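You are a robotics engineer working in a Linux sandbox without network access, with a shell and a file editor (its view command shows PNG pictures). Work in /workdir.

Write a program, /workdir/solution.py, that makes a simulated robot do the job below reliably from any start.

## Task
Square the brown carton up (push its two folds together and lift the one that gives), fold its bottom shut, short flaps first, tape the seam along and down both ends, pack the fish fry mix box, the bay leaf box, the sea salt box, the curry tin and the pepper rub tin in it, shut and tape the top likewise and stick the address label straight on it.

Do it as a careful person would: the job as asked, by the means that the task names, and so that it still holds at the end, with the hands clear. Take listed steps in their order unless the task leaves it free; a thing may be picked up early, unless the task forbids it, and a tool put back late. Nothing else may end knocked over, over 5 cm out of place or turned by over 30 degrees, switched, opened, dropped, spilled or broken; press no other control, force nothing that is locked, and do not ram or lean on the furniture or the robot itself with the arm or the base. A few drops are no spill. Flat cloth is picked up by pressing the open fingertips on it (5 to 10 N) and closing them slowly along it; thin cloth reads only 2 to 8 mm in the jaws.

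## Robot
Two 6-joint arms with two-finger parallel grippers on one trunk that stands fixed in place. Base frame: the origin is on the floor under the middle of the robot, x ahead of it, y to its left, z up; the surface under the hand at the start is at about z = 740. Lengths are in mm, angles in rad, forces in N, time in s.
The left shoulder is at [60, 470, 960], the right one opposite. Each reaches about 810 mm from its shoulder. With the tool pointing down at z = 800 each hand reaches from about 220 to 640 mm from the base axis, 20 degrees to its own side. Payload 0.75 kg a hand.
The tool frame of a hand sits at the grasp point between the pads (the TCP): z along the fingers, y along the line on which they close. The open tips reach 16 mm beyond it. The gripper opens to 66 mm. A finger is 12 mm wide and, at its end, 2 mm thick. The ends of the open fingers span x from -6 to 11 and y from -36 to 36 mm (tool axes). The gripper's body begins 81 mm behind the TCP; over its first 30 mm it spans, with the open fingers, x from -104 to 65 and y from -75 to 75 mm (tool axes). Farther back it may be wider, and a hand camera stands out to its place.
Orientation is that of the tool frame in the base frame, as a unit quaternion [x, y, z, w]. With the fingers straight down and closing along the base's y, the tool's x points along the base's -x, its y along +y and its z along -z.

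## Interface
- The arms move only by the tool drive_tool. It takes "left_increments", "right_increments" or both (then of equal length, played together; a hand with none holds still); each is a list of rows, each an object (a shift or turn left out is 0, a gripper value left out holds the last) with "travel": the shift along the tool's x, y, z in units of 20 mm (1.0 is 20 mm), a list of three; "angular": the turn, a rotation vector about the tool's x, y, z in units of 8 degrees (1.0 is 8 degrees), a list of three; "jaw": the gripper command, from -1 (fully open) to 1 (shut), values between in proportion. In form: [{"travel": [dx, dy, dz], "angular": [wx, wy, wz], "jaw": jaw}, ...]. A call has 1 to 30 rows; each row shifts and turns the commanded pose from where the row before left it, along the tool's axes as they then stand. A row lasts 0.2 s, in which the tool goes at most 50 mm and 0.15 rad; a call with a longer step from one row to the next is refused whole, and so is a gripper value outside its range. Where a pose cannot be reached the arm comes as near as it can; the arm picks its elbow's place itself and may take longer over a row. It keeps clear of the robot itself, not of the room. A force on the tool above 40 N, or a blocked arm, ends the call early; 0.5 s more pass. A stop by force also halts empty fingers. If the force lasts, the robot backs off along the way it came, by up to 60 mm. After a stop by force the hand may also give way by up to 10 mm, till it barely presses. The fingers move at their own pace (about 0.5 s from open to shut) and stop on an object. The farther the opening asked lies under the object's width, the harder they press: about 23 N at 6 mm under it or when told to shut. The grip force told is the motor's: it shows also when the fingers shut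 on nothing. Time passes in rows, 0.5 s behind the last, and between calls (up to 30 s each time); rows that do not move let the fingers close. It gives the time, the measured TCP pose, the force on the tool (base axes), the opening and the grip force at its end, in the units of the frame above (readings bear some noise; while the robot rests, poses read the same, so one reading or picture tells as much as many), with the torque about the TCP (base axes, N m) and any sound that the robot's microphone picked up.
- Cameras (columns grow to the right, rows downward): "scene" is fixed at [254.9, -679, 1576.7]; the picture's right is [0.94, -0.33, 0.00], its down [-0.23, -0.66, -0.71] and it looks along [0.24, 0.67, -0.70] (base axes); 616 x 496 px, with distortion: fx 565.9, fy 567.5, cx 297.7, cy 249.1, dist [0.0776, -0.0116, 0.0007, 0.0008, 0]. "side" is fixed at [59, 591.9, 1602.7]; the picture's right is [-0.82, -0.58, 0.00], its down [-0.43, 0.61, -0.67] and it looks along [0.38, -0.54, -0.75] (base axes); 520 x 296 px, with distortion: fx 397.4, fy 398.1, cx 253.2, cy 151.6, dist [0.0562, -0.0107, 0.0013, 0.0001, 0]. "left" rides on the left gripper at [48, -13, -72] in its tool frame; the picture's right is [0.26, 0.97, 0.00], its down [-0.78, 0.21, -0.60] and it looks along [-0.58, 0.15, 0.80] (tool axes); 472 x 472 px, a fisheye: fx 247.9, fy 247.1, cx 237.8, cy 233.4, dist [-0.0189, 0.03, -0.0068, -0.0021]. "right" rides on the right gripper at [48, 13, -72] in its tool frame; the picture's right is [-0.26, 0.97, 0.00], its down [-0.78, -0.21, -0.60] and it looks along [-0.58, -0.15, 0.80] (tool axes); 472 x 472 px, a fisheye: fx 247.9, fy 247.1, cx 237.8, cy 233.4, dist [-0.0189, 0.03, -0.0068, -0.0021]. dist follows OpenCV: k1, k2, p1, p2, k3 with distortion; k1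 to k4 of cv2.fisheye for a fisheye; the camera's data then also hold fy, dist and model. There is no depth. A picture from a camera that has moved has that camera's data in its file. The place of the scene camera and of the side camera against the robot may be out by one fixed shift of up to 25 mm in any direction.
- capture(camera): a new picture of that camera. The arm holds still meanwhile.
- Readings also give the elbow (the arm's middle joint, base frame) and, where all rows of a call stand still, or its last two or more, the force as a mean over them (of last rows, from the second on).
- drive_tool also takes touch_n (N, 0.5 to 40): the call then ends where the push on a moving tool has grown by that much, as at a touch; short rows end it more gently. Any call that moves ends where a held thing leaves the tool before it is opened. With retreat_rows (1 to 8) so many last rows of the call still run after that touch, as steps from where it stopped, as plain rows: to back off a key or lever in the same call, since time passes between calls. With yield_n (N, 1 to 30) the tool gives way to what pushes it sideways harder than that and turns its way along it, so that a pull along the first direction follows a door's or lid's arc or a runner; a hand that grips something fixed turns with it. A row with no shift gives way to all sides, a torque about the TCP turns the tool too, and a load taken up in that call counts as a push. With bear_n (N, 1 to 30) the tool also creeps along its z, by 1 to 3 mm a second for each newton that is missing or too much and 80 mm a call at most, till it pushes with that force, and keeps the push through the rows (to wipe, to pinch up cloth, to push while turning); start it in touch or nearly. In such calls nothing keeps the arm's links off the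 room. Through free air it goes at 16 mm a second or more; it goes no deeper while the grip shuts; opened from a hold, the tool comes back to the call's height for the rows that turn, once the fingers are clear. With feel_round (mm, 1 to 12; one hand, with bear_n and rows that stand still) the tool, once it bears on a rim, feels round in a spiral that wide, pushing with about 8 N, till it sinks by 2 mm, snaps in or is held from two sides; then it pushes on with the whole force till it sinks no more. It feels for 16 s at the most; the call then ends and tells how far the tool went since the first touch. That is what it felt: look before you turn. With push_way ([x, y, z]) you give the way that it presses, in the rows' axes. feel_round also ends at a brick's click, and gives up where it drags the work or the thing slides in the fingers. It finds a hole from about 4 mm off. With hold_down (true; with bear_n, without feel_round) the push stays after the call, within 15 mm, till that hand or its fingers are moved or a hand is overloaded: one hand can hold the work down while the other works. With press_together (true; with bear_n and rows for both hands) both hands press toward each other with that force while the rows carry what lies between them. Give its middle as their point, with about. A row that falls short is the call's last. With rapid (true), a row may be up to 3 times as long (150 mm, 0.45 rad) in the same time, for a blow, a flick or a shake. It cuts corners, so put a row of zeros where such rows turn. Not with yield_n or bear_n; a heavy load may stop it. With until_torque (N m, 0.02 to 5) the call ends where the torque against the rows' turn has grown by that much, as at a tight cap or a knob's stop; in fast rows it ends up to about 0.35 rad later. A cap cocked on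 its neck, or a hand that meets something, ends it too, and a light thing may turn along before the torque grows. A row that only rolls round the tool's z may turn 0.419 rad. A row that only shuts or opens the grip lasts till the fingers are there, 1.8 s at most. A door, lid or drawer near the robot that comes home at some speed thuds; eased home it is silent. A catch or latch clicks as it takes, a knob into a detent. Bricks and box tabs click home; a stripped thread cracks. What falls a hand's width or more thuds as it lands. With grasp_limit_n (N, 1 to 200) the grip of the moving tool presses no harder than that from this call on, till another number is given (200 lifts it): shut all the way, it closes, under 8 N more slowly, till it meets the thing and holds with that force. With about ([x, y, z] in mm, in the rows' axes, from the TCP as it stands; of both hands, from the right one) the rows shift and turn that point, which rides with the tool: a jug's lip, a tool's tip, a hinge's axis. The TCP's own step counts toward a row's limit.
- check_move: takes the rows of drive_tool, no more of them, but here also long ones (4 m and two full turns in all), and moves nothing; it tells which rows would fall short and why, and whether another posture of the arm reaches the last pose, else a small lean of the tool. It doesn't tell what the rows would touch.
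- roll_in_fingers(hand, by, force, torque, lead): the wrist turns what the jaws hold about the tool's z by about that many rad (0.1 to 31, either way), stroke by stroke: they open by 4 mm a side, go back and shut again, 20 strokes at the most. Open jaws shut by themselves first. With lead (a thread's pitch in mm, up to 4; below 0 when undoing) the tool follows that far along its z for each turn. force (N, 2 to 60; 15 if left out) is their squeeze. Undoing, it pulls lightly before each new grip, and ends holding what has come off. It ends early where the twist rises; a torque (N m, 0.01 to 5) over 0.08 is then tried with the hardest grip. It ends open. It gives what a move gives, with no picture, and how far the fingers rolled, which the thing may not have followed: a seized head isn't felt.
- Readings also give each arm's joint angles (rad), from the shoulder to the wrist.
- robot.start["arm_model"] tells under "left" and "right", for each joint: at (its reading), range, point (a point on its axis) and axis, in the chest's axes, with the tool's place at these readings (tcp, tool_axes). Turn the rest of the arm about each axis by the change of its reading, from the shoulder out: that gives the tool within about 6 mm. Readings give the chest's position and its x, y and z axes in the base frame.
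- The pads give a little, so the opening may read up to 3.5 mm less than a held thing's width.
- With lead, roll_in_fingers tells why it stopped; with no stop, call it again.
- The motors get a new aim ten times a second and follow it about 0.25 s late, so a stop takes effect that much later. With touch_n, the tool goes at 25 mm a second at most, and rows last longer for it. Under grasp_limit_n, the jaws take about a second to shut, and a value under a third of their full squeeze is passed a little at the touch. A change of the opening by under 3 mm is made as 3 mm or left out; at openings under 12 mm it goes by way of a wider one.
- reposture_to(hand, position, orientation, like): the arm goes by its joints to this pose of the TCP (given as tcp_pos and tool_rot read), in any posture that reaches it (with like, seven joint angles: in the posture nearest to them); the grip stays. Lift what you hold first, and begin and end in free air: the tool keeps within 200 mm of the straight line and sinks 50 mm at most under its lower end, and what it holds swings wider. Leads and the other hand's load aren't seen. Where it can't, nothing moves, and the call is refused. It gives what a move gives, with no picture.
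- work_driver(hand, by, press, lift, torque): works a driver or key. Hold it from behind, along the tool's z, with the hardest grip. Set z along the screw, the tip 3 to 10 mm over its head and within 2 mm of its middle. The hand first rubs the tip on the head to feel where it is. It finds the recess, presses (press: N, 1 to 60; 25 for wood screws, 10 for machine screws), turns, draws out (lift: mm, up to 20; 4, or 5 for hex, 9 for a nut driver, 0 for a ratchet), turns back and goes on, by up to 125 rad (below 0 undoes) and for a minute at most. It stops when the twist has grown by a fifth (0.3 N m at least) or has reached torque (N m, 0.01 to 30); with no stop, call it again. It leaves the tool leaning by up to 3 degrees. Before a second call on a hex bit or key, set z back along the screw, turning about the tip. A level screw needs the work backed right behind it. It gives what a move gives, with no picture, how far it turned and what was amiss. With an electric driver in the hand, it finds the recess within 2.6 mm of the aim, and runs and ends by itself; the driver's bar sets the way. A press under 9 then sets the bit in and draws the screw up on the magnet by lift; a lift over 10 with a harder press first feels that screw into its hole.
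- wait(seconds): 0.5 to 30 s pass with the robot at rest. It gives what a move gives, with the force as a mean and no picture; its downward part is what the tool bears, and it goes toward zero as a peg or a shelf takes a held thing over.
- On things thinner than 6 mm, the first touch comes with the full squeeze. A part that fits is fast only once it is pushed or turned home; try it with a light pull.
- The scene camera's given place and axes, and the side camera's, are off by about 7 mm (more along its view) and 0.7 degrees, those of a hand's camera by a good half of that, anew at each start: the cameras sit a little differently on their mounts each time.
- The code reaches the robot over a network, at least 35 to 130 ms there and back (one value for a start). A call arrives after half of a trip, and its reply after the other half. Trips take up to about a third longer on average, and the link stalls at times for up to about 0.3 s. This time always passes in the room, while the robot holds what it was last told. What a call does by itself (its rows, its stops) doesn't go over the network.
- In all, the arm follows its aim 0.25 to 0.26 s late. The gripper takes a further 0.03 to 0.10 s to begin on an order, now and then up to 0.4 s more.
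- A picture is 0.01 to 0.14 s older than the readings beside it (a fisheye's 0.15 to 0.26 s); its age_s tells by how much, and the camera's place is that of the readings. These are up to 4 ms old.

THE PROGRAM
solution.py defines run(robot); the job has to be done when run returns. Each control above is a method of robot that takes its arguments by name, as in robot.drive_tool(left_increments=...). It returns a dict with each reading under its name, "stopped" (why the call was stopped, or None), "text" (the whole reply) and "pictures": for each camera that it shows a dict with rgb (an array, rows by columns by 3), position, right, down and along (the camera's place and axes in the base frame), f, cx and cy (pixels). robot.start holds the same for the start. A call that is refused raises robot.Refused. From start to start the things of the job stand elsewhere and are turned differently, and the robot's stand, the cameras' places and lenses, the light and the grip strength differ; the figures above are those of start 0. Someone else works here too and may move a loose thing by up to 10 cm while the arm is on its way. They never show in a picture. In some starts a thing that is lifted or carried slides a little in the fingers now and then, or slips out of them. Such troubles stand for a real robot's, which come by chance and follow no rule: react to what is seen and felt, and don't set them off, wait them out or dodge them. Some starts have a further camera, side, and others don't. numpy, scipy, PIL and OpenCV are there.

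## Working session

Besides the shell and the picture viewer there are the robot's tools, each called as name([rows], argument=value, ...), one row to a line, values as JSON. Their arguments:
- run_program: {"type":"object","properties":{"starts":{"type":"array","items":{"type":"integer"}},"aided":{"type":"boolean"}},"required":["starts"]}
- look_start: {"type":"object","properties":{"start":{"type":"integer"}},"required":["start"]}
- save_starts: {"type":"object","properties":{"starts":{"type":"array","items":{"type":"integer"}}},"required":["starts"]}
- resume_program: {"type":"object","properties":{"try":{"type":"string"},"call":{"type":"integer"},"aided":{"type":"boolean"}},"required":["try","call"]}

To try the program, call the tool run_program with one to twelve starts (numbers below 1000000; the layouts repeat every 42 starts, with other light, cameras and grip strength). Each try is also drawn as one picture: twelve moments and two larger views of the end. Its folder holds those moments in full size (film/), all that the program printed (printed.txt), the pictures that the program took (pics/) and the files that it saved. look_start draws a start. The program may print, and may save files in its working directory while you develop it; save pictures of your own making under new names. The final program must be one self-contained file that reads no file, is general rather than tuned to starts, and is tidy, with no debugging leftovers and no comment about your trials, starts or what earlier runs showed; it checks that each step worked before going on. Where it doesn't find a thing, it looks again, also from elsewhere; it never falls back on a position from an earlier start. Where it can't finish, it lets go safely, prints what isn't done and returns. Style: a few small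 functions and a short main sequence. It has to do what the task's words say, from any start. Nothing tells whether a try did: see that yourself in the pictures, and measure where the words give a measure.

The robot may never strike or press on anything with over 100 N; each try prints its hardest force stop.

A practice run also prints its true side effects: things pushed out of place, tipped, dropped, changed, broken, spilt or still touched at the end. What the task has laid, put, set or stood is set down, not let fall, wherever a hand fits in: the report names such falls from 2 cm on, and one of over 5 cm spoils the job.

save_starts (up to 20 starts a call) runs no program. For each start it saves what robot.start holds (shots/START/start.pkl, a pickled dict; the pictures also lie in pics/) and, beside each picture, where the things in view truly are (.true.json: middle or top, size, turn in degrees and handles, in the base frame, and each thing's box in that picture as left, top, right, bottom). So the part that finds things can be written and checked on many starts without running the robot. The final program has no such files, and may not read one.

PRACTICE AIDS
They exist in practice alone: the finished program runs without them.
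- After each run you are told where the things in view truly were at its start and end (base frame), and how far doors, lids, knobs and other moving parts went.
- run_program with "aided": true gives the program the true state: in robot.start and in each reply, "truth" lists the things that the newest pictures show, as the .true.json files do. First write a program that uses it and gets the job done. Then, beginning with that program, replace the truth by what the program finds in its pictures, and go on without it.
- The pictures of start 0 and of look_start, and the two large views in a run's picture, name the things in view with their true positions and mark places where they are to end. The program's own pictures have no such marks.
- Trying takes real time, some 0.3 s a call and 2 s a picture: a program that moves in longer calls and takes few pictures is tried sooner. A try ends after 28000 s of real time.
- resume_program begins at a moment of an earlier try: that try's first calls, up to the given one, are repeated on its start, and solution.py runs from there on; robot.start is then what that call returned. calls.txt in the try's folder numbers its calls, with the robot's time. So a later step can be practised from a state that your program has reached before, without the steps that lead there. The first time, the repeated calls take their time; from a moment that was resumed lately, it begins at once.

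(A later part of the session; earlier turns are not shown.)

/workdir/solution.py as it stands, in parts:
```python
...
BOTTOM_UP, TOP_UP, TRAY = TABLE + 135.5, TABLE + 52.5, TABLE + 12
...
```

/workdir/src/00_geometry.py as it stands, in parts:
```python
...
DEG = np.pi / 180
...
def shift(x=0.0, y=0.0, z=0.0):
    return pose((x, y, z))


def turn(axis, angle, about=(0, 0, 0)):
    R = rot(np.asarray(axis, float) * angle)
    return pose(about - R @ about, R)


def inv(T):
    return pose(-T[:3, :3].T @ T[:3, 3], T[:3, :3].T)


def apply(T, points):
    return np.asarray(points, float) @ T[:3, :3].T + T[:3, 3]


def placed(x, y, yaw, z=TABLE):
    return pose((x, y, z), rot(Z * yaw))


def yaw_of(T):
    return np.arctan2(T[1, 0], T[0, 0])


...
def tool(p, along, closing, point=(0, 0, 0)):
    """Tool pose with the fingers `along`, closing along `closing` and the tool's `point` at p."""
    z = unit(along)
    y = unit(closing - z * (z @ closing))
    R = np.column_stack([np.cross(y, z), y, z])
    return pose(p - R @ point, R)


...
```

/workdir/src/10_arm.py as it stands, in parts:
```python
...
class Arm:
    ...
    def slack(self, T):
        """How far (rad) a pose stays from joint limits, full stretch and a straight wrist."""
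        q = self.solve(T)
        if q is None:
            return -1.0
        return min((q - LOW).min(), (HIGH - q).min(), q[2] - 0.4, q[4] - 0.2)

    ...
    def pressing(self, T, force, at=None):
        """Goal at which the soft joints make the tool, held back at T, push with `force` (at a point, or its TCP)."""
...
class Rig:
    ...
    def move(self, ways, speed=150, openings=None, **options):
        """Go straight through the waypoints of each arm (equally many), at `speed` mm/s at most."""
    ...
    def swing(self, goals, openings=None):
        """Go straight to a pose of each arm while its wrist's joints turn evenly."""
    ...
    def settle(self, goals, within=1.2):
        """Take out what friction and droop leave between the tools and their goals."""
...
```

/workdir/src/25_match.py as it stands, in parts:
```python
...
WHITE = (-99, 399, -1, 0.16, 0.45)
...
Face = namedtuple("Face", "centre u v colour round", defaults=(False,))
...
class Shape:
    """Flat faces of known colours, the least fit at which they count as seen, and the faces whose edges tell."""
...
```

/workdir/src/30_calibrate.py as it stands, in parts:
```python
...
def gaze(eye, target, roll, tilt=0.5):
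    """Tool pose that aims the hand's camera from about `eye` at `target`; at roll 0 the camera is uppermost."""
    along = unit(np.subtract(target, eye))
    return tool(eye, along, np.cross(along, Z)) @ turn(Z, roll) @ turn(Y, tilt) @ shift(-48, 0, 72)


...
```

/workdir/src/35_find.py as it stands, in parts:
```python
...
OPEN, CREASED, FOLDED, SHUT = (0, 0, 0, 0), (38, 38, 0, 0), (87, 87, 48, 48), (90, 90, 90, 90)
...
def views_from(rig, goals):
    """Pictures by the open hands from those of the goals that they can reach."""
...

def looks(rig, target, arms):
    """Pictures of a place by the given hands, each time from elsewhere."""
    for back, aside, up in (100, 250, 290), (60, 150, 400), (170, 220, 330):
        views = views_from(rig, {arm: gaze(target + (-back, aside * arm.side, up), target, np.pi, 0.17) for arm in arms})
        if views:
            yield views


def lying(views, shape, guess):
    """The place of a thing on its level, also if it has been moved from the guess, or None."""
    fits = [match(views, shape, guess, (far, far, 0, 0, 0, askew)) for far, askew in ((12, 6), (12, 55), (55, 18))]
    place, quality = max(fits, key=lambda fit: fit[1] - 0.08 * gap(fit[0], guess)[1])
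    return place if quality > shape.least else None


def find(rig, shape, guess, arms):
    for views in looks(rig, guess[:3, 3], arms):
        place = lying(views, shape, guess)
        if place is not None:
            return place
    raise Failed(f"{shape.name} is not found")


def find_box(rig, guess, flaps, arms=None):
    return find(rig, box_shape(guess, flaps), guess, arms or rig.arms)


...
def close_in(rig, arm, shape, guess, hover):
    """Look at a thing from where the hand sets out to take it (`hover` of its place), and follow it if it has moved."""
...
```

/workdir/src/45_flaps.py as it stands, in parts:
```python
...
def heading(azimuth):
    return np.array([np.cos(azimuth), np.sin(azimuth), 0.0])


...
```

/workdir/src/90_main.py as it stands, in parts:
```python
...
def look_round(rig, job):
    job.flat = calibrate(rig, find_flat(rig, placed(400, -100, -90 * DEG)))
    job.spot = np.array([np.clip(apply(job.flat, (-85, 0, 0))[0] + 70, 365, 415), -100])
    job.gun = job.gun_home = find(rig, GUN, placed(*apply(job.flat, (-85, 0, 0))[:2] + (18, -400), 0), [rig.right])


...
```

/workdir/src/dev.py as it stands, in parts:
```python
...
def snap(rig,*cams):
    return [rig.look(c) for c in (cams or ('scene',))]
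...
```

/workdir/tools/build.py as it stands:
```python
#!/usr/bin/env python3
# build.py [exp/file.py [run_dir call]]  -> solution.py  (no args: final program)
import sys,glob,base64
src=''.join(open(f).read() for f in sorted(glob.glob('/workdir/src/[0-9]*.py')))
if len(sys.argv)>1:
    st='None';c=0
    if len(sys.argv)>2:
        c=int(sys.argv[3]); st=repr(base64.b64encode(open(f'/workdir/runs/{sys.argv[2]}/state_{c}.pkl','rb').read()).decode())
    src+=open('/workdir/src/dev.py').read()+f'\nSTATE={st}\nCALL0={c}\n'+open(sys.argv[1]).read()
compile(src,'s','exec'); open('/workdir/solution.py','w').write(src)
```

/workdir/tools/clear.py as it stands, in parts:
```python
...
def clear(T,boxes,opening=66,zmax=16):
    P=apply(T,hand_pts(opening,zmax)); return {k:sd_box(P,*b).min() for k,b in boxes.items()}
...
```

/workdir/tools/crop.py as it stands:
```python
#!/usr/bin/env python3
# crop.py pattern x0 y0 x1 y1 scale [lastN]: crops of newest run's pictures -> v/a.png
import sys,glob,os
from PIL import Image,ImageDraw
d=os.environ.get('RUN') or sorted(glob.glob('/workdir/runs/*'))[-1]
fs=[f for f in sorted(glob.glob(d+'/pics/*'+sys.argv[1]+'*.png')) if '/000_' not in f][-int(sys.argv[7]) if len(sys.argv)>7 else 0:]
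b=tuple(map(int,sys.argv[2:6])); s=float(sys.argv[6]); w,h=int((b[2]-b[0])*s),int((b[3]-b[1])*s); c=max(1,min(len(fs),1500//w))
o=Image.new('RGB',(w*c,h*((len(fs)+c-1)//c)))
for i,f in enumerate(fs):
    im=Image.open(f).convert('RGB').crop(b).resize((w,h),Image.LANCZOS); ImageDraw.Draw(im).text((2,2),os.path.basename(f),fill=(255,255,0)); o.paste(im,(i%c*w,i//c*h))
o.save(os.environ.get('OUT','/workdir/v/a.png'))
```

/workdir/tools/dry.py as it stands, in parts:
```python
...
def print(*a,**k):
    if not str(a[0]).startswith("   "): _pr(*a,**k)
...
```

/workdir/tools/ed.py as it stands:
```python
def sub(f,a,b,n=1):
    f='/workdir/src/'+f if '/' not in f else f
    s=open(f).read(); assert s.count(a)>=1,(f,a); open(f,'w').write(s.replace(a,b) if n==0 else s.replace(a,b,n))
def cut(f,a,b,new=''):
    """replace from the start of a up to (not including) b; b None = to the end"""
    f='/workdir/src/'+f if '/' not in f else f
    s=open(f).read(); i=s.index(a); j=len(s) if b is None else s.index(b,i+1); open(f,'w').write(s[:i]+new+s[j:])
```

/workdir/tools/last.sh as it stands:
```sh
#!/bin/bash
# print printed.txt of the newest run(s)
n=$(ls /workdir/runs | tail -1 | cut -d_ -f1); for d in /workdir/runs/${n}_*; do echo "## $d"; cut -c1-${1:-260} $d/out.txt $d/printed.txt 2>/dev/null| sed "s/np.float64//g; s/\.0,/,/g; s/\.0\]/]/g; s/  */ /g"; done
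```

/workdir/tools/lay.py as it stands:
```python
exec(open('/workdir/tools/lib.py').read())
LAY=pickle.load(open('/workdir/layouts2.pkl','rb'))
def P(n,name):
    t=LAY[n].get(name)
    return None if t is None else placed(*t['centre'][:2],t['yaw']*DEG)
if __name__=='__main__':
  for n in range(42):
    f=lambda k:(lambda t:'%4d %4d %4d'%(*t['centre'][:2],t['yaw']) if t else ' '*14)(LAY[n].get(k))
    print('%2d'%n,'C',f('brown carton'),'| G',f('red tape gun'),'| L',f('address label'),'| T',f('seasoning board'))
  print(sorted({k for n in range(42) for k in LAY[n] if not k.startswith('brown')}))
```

```bash
cd /workdir; cat > src/70_label.py <<'E'


# ---------------------------------------------------------------- the label
# Label frame: origin on the table under its middle, y from the end that overhangs the feeder to the other.

FEEDER, PINCH = 75.0, -45.0
LABEL = Shape([Face(FEEDER * Z, 38 * X, 57 * Y, WHITE)], "the address label", 0.55)


def pinching(label, grip, back=0.0, up=0.0, pitch=42.0):
    """Tool pose that holds the label's end, drawn back and up from a label's place."""
    return label @ shift(0, PINCH - back, FEEDER + up) @ turn(X, -pitch * DEG) @ grip


def label_plan(arm, label, box):
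    """The grip, and the place on one half of the box's top, that are easiest on the wrist."""
    def ease(grip, place):
        return min(arm.slack(pinching(T, grip, *step)) for T in (label, place) for step in ((0, 0), (60, 70), (130, 60), (-20, 110)))

    grips = [tool(np.zeros(3), heading((90 + swivel) * DEG), side * Z, (4, 0, 16)) for swivel in range(-40, 41, 10) for side in (1, -1)]
    places = [box @ placed(0, half * 43, way * 90 * DEG, 52.5 - FEEDER) for half in (1, -1) for way in (1, -1)]
    return max(((grip, place) for grip in grips for place in places), key=lambda plan: min(ease(*plan), 0.35) + 0.2 * plan[0][1, 2])
E
cat > /tmp/p.py <<'E'
exec(open('/workdir/tools/lay.py').read().split("if __name__")[0]); exec(open('/workdir/tools/clear.py').read())
o=[]
for n in range(42):
    if P(n,'address label') is None or P(n,'brown carton') is None: continue
    L=P(n,'address label'); box=placed(np.clip(P(n,'brown carton')[0,3]+70,365,400),-100,143*DEG,TOP_UP); g,pl=label_plan(AR,L,box)
    e=min(AR.slack(pinching(T,g,*s)) for T in(L,pl) for s in((0, 0), (60, 70), (130, 60), (-20, 110)))
    o.append('%d:%.2f sw%d r%d az%d h%d'%(n,e,round(np.arctan2(g[1,2],g[0,2])/DEG-90),g[2,1],round(yaw_of(pl)/DEG+90),(inv(box)@pl)[1,3]))
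print(' | '.join(o))
E
python3 /tmp/p.py
```

```text
0:0.35 sw-20 r-1 az143 h43 | 1:0.51 sw20 r1 az-37 h43 | 2:0.47 sw20 r1 az-37 h43 | 3:0.50 sw20 r1 az-37 h43 | 4:0.46 sw-20 r-1 az143 h43 | 5:0.42 sw10 r1 az-37 h43 | 6:0.40 sw-20 r-1 az143 h43 | 7:0.37 sw20 r1 az-37 h43 | 8:0.40 sw20 r1 az-37 h43 | 9:0.37 sw-20 r-1 az143 h43 | 10:0.33 sw-20 r-1 az143 h43 | 11:0.35 sw-20 r-1 az143 h43 | 12:0.37 sw-20 r-1 az143 h43 | 13:0.50 sw-30 r-1 az143 h43 | 14:0.44 sw-20 r-1 az143 h43 | 15:0.37 sw-20 r-1 az143 h43 | 16:0.47 sw-20 r-1 az143 h43 | 17:0.43 sw0 r-1 az-37 h43 | 19:0.47 sw-20 r-1 az143 h43 | 20:0.47 sw-20 r-1 az143 h43 | 21:0.55 sw-30 r-1 az143 h43 | 22:0.47 sw-20 r-1 az143 h43 | 23:0.36 sw-20 r-1 az143 h43 | 24:0.48 sw-30 r-1 az143 h43 | 25:0.36 sw0 r1 az-37 h43 | 26:0.42 sw-20 r-1 az143 h43 | 27:0.36 sw-20 r-1 az143 h43 | 28:0.45 sw-30 r-1 az143 h43 | 29:0.52 sw20 r1 az-37 h43 | 30:0.44 sw-20 r-1 az143 h43 | 31:0.36 sw-20 r-1 az143 h43 | 32:0.36 sw-20 r-1 az143 h43 | 33:0.47 sw-20 r-1 az143 h43 | 34:0.41 sw-20 r-1 az143 h43 | 35:0.37 sw-20 r-1 az143 h43 | 36:0.34 sw-20 r-1 az143 h43 | 37:0.47 sw-20 r-1 az143 h43 | 38:0.47 sw-20 r-1 az143 h43 | 39:0.43 sw0 r-1 az-37 h43 | 40:0.36 sw10 r1 az-37 h43 | 41:0.41 sw-20 r-1 az143 h43
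```

```bash
cd /workdir; cat > /tmp/e.py <<'E'
exec(open('/workdir/tools/ed.py').read())
sub('70_label.py','places = [box @ placed(0, half * 43, way * 90 * DEG, 52.5 - FEEDER) for half in (1, -1) for way in (1, -1)]','places = [box @ placed(0, 43, way * 90 * DEG, 52.5 - FEEDER) for way in (1, -1)]')
cut('35_find.py','def looks','def lying','''def looks(rig, target, arms):
    """Pictures of a place by the given hands, each time from elsewhere."""
    def vantage(arm, back, aside, up):
        poses = [gaze(target + (-back - k, (aside - k) * arm.side, up), target, np.pi, 0.17) for k in (0, 50, 100, 150)]
        return max(poses, key=lambda T: arm.slack(T) > 0.1)

    for offsets in (100, 250, 290), (60, 150, 400), (170, 220, 330):
        views = views_from(rig, {arm: vantage(arm, *offsets) for arm in arms})
        if views:
            yield views


''')
sub('90_main.py','''    job.gun = job.gun_home''','''    job.label = placed(*apply(job.flat, (-85, 0, 0))[:2] + (260, -395), -88 * DEG)
    job.gun = job.gun_home''')
E
python3 /tmp/e.py; cat > exp/lb1.py <<'E'
def lab(rig,t='',F=None):
    l=rig.robot.now.get('address label'); R=rig.right
    print(rig.robot.n,t,'tip',apply(inv(F)@R.pose,(4,0,16)).round(1),R.force.round(),round(R.opening,1),'|',l and (apply(inv(F),l['centre']).round(),round(l['yaw']-yaw_of(F)/DEG),l['tilt'],l['size'],l.get('foot_top_z')))
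def experiment(rig,job):
    arm=rig.right; job.box=find_box(rig,job.box,SHUT)
    label=find(rig,LABEL,placed(*job.gun_home[:2,3]+(240,10),-88*DEG),[arm])
    grip,place=label_plan(arm,label,job.box)
    label=close_in(rig,arm,LABEL,label,lambda at:pinching(at,grip,70,80))
    rig.move({arm:pinching(label,grip,32,4)},openings={arm:36}); rig.settle({arm:pinching(label,grip,32,0)},1.5)
    rig.move({arm:pinching(label,grip)},40); rig.settle({arm:pinching(label,grip)},1); lab(rig,'at',label); snap(rig,arm)
    rig.grip({arm:0}); lab(rig,'shut',label); snap(rig,arm)
    for b,u in((15,3),(40,10),(80,25),(130,60)):
        rig.move({arm:pinching(label,grip,b,u)},60); lab(rig,'pull',label); snap(rig,arm)
    rig.move({arm:pinching(label,grip,130,230)})
    rig.swing({arm:pinching(place,grip,-20,130),rig.left:gaze(apply(place,(0,0,75))+(-60,260,90),apply(place,(0,0,110)),0,.2)}); lab(rig,'over',place); snap(rig,arm,rig.left)
    job.grip,job.place=grip,place
E
python3 tools/build.py exp/lb1.py 088_start110 197
```

```text
(no output)
```

resume_program(try="088_start110", call=197, aided=true)

```text
start 110: the program ran to its end; ended at 399 s after 31 calls; force stops 0; side effects: parcel label is still touched; picture: runs/093_start110/film.png
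truly, at the start (base frame, mm): fish fry mix box middle [435.0, 438.0, 772.0], turned -7.0 degrees; brown carton inside top [439.0, 23.0, 828.0], turned -118.0 degrees; bay leaf box middle [369.0, 347.0, 767.0], turned -7.0 degrees; sea salt box middle [455.0, 237.0, 769.0], turned -7.0 degrees; curry tin middle [472.0, 330.0, 772.0], turned -10.0 degrees; pepper rub tin middle [351.0, 254.0, 772.0], turned -10.0 degrees; address label middle [690.0, -450.0, 815.0], turned -96.0 degrees; brown carton back bottom flap middle [315.0, -103.0, 752.0], turned to 0.0 degrees (shut 90.0, open 0.0); brown carton right bottom flap middle [302.0, -136.0, 745.0], turned to -0.0 degrees (shut 90.0, open 0.0); seasoning board middle [419.0, 344.0, 746.0], turned -10.0 degrees; brown carton back wall middle [398.0, -147.0, 752.0], turned to 178.0 degrees (shut 90.0, open 0.0); brown carton right wall middle [381.0, -178.0, 745.0], turned to 2.0 degrees (shut 90.0, open 0.0); brown carton left bottom flap middle [416.0, 76.0, 749.0], turned to 0.0 degrees (shut 90.0, open 0.0); brown carton front bottom flap middle [396.0, 47.0, 742.0], turned to 0.0 degrees (shut 90.0, open 0.0); brown carton back top flap middle [480.0, -192.0, 752.0], turned to 0.0 degrees (shut 90.0, open 0.0); brown carton left wall middle [495.0, 33.0, 749.0], turned to 2.0 degrees (shut 90.0, open 0.0)
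truly, at the end (base frame, mm): brown carton middle [350.0, -167.0, 876.0], turned -42.0 degrees; fish fry mix box middle [435.0, 438.0, 772.0], turned -7.0 degrees; brown carton inside top [407.0, -102.0, 921.0], turned -42.0 degrees; bay leaf box middle [369.0, 347.0, 767.0], turned -7.0 degrees; sea salt box middle [455.0, 237.0, 769.0], turned -7.0 degrees; curry tin middle [472.0, 330.0, 772.0], turned -10.0 degrees; pepper rub tin middle [351.0, 254.0, 772.0], turned -10.0 degrees; address label middle [373.0, -128.0, 1016.0], turned 48.0 degrees; brown carton left bottom flap middle [348.0, -49.0, 923.0], turned to 89.9 degrees (shut 90.0, open 0.0); brown carton left wall middle [316.0, -21.0, 876.0], turned to 90.0 degrees (shut 90.0, open 0.0); brown carton front bottom flap middle [378.0, -134.0, 927.0], turned to 90.1 degrees (shut 90.0, open 0.0); brown carton right bottom flap middle [466.0, -154.0, 923.0], turned to 89.9 degrees (shut 90.0, open 0.0); brown carton back bottom flap middle [436.0, -69.0, 927.0], turned to 90.1 degrees (shut 90.0, open 0.0); brown carton back wall middle [464.0, -36.0, 876.0], turned to 90.0 degrees (shut 90.0, open 0.0); brown carton left top flap middle [315.0, -20.0, 787.0], turned to -0.9 degrees (shut 90.0, open 0.0); brown carton right wall middle [498.0, -182.0, 876.0], turned to 90.0 degrees (shut 90.0, open 0.0)
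truly, parts that move: brown carton back bottom flap turns from 90 (shut) to 0 (open) degrees: 0 at the start, 0 to 90.3 on the way, 90.1 at the end; brown carton right bottom flap turns from 90 (shut) to 0 (open) degrees: -0 at the start, -0 to 90 on the way, 89.9 at the end; brown carton back wall turns from 90 (shut) to 0 (open) degrees: 178 at the start, 45 to 178 on the way, 90 at the end; brown carton right wall turns from 90 (shut) to 0 (open) degrees: 2 at the start, 2 to 135 on the way, 90 at the end; brown carton left bottom flap turns from 90 (shut) to 0 (open) degrees: 0 at the start, 0 to 90.7 on the way, 89.9 at the end; brown carton front bottom flap turns from 90 (shut) to 0 (open) degrees: 0 at the start, 0 to 90.3 on the way, 90.1 at the end; brown carton back top flap turns from 90 (shut) to 0 (open) degrees: 0 at the start, -0.1 to 4.9 on the way, 0.4 at the end; brown carton left wall turns from 90 (shut) to 0 (open) degrees: 2 at the start, 2 to 135 on the way, 90 at the end
```

```bash
cd /workdir; tools/last.sh 200; python3 tools/crop.py '' 0 0 472 472 0.75 8
```

```text
## /workdir/runs/093_start110
201 box (409 -104 138)->(408 -94 138) q[0.71, 0.71, 0.7] err [ 1 3 -1] C [350, -162.5, 876] -42.0 90 BBF=90 FBF=90 LBF=90 LW=90 RBF=90
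204 address label (693 -396 -88)->(694 -443 -97) q[0.88, 0.91, 0.92] err [ 4 2 -1]
207 address label (694 -443 -97)->(694 -446 -96) q[0.89, 0.89, 0.91] err [ 4 -1 0]
212 at tip [ -0.3 -45. 74.4] [-10. -2. 3.] 35.7 | (array([-0., -4., 75.]), 0, 0, [76, 114, 0], [814, 816])
214 shut tip [ 0.3 -37.7 94.3] [-11. -1. 15.] 0.0 | (array([-1., 1., 87.]), 1, 0, [76, 114, 0], [815, 839])
216 pull tip [ 0.2 -46.6 94.6] [14. -0. 6.] 0.0 | (array([ -1., -12., 97.]), 0, 39, [76, 114, 0], [815, 858])
218 pull tip [ -1.7 -85.5 76.8] [ 8. 2. -5.] 0.0 | (array([ -2., -51., 74.]), 0, 33, [76, 114, 0], [794, 834])
220 pull tip [ -2.4 -126. 94.1] [ 7. 2. -3.] 0.0 | (array([ -4., -86., 83.]), 0, 7, [76, 114, 0], [807, 839])
222 pull tip [ -1.9 -173.6 130.2] [ 6. 2. -4.] 0.0 | (array([ -4., -148., 91.]), 0, 53, [76, 114, 0], [786, 875])
226 over tip [ -2.3 -23.6 201.2] [-9. -4. -3.] 0.0 | (array([ -2., 6., 164.]), 0, 52, [76, 114, 0], [973, 1060])
== CHECKPOINT end call 228 t 398.8
min slack {'views_fromR': (0.14, 201)}
```

View /workdir/v/a.png

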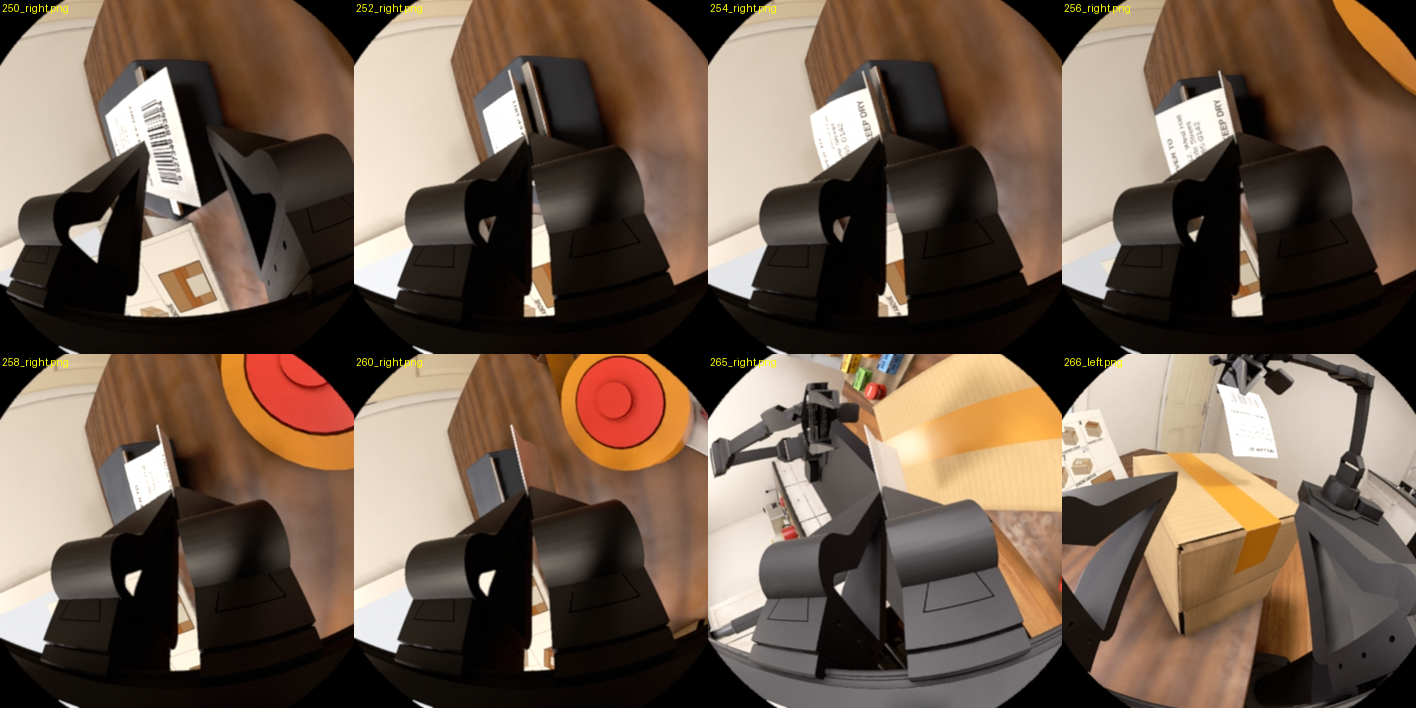

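```bash
cd /workdir; cat > exp/lb2.py <<'E'
exec(open('/workdir/exp/lb1.py').read().split('def experiment')[0]) if 0 else None
def lab(rig,t='',F=None):
    l=rig.robot.now.get('address label'); R=rig.right
    print(rig.robot.n,t,'tip',apply(inv(F)@R.pose,(4,0,16)).round(1),R.force.round(),'L',apply(inv(F)@rig.left.pose,(4,0,16)).round(),rig.left.force.round(),'|',l and (apply(inv(F),l['centre']).round(),round(l['yaw']-yaw_of(F)/DEG),l['tilt'],l.get('foot_top_z')))
def dab(arm,place,y,up,force):
    T=place@tool(np.array([0,y,FEEDER+up]),(0,-1,-1.5),X,(11,0,16))
    T=max((T,place@tool(np.array([0,y,FEEDER+up]),(0,-1,-1.5),-X,(-3,0,16))),key=arm.slack)
    return arm.pressing(T,-force*Z)
def experiment(rig,job):
    arm,left=rig.right,rig.left; grip,place=job.grip,job.place; print(yaw_of(place)/DEG+90, [round(left.slack(dab(left,place,y,0,0)),2) for y in(38,0,-38)])
    rig.move({arm:pinching(place,grip,-22,85,27)}); rig.settle({arm:pinching(place,grip,-22,85,27)},1.5); lab(rig,'hover',place); snap(rig,left)
    for b,u in((-22,62),(-10,40),(-2,20),(-2,10)):
        rig.move({arm:pinching(place,grip,b,u,27)},40); lab(rig,'lay',place); snap(rig,left)
    rig.grip({arm:24}); lab(rig,'open',place); snap(rig,left)
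    for b,u in((15,14),(35,20),(60,60)):
        rig.move({arm:pinching(place,grip,b,u,27)},40); lab(rig,'away',place); snap(rig,left)
E
python3 tools/build.py exp/lb2.py 093_start110 228
```

```text
(no output)
```

resume_program(try="093_start110", call=228, aided=true)

```text
start 110: the program ran to its end; ended at 414 s after 20 calls; force stops 0; side effects: none; picture: runs/094_start110/film.png
truly, at the start (base frame, mm): fish fry mix box middle [435.0, 438.0, 772.0], turned -7.0 degrees; brown carton inside top [439.0, 23.0, 828.0], turned -118.0 degrees; bay leaf box middle [369.0, 347.0, 767.0], turned -7.0 degrees; sea salt box middle [455.0, 237.0, 769.0], turned -7.0 degrees; curry tin middle [472.0, 330.0, 772.0], turned -10.0 degrees; pepper rub tin middle [351.0, 254.0, 772.0], turned -10.0 degrees; address label middle [690.0, -450.0, 815.0], turned -96.0 degrees; brown carton back bottom flap middle [315.0, -103.0, 752.0], turned to 0.0 degrees (shut 90.0, open 0.0); brown carton right bottom flap middle [302.0, -136.0, 745.0], turned to -0.0 degrees (shut 90.0, open 0.0); seasoning board middle [419.0, 344.0, 746.0], turned -10.0 degrees; brown carton back wall middle [398.0, -147.0, 752.0], turned to 178.0 degrees (shut 90.0, open 0.0); brown carton right wall middle [381.0, -178.0, 745.0], turned to 2.0 degrees (shut 90.0, open 0.0); brown carton left bottom flap middle [416.0, 76.0, 749.0], turned to 0.0 degrees (shut 90.0, open 0.0); brown carton front bottom flap middle [396.0, 47.0, 742.0], turned to 0.0 degrees (shut 90.0, open 0.0); brown carton back top flap middle [480.0, -192.0, 752.0], turned to 0.0 degrees (shut 90.0, open 0.0); brown carton left wall middle [495.0, 33.0, 749.0], turned to 2.0 degrees (shut 90.0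, open 0.0)
truly, at the end (base frame, mm): brown carton middle [364.0, -187.0, 876.0], turned -37.0 degrees; fish fry mix box middle [435.0, 438.0, 772.0], turned -7.0 degrees; brown carton inside top [417.0, -118.0, 921.0], turned -37.0 degrees; bay leaf box middle [369.0, 347.0, 767.0], turned -7.0 degrees; sea salt box middle [455.0, 237.0, 769.0], turned -7.0 degrees; curry tin middle [472.0, 330.0, 772.0], turned -10.0 degrees; pepper rub tin middle [351.0, 254.0, 772.0], turned -10.0 degrees; address label middle [384.0, -143.0, 929.0], turned 53.0 degrees; brown carton right bottom flap middle [479.0, -165.0, 923.0], turned to 89.8 degrees (shut 90.0, open 0.0); brown carton front bottom flap middle [390.0, -153.0, 927.0], turned to 90.1 degrees (shut 90.0, open 0.0); brown carton right wall middle [514.0, -191.0, 876.0], turned to 90.0 degrees (shut 90.0, open 0.0); brown carton back bottom flap middle [443.0, -83.0, 927.0], turned to 90.1 degrees (shut 90.0, open 0.0); brown carton left bottom flap middle [354.0, -70.0, 923.0], turned to 89.8 degrees (shut 90.0, open 0.0); brown carton left wall middle [319.0, -44.0, 876.0], turned to 90.0 degrees (shut 90.0, open 0.0); brown carton back wall middle [469.0, -48.0, 876.0], turned to 90.0 degrees (shut 90.0, open 0.0); brown carton right top flap middle [514.0, -191.0, 787.0], turned to -0.0 degrees (shut 90.0, open 0.0)
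truly, parts that move: brown carton back bottom flap turns from 90 (shut) to 0 (open) degrees: 0 at the start, 0 to 90.1 on the way, 90.1 at the end; brown carton right bottom flap turns from 90 (shut) to 0 (open) degrees: -0 at the start, -0 to 89.9 on the way, 89.8 at the end; brown carton back wall turns from 90 (shut) to 0 (open) degrees: 178 at the start, 90 to 178 on the way, 90 at the end; brown carton right wall turns from 90 (shut) to 0 (open) degrees: 2 at the start, 2 to 90 on the way, 90 at the end; brown carton left bottom flap turns from 90 (shut) to 0 (open) degrees: 0 at the start, 0 to 89.9 on the way, 89.8 at the end; brown carton front bottom flap turns from 90 (shut) to 0 (open) degrees: 0 at the start, 0 to 90.1 on the way, 90.1 at the end; brown carton back top flap turns from 90 (shut) to 0 (open) degrees: 0 at the start, 0 to 0.4 on the way, 0.4 at the end; brown carton left wall turns from 90 (shut) to 0 (open) degrees: 2 at the start, 2 to 90 on the way, 90 at the end
```

```bash
cd /workdir; tools/last.sh 200; python3 tools/crop.py left 110 0 370 230 1.15 9
```

```text
## /workdir/runs/094_start110
137.7447575941024 [(0.52), (0.31), -1]
231 hover tip [ 0.2 -23.2 159.3] [2. 2. 3.] L [104. 145. 129.] [ 0. -0. 3.] | (array([ 1., 13., 128.]), 0, 40, [947, 1016])
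233 lay tip [ 1.1 -22.4 139.4] [1. 1. 4.] L [103. 145. 129.] [ 1. -0. 3.] | (array([ 2., 15., 109.]), 0, 39, [929, 995])
235 lay tip [ 0.8 -29.3 116.1] [-1. 1. 2.] L [103. 145. 128.] [ 1. -1. 3.] | (array([ 1., 14., 98.]), 1, 23, [929, 972])
237 lay tip [ 0.4 -36.7 95.5] [-6. -2. 2.] L [103. 146. 128.] [-0. 0. 3.] | (array([ 0., 9., 87.]), 1, 6, [929, 952])
239 lay tip [ 1.9 -38.4 90.3] [-1. -0. 6.] L [103. 146. 128.] [0. 1. 3.] | (array([ 2., 8., 85.]), 1, 0, [929, 946])
241 open tip [ 2.2 -37.6 92.3] [-1. 0. 3.] L [103. 146. 128.] [ 0. -0. 2.] | (array([ 2., 6., 80.]), 1, 0, [929, 938])
243 away tip [ 2. -51. 92.7] [-10. -1. 5.] L [103. 146. 128.] [0. 0. 2.] | (array([-3., -6., 80.]), 4, 3, [929, 937])
245 away tip [ -0.6 -74.8 93.7] [-10. -3. 1.] L [103. 146. 127.] [0. 1. 2.] | (array([ -6., -12., 76.]), 5, 0, [929, 930])
247 away tip [ 0.6 -99.9 128.2] [-6. -1. -2.] L [103. 146. 127.] [-0. -1. 2.] | (array([ -6., -12., 76.]), 5, 0, [929, 930])
== CHECKPOINT end call 248 t 414.0
min slack {}
```

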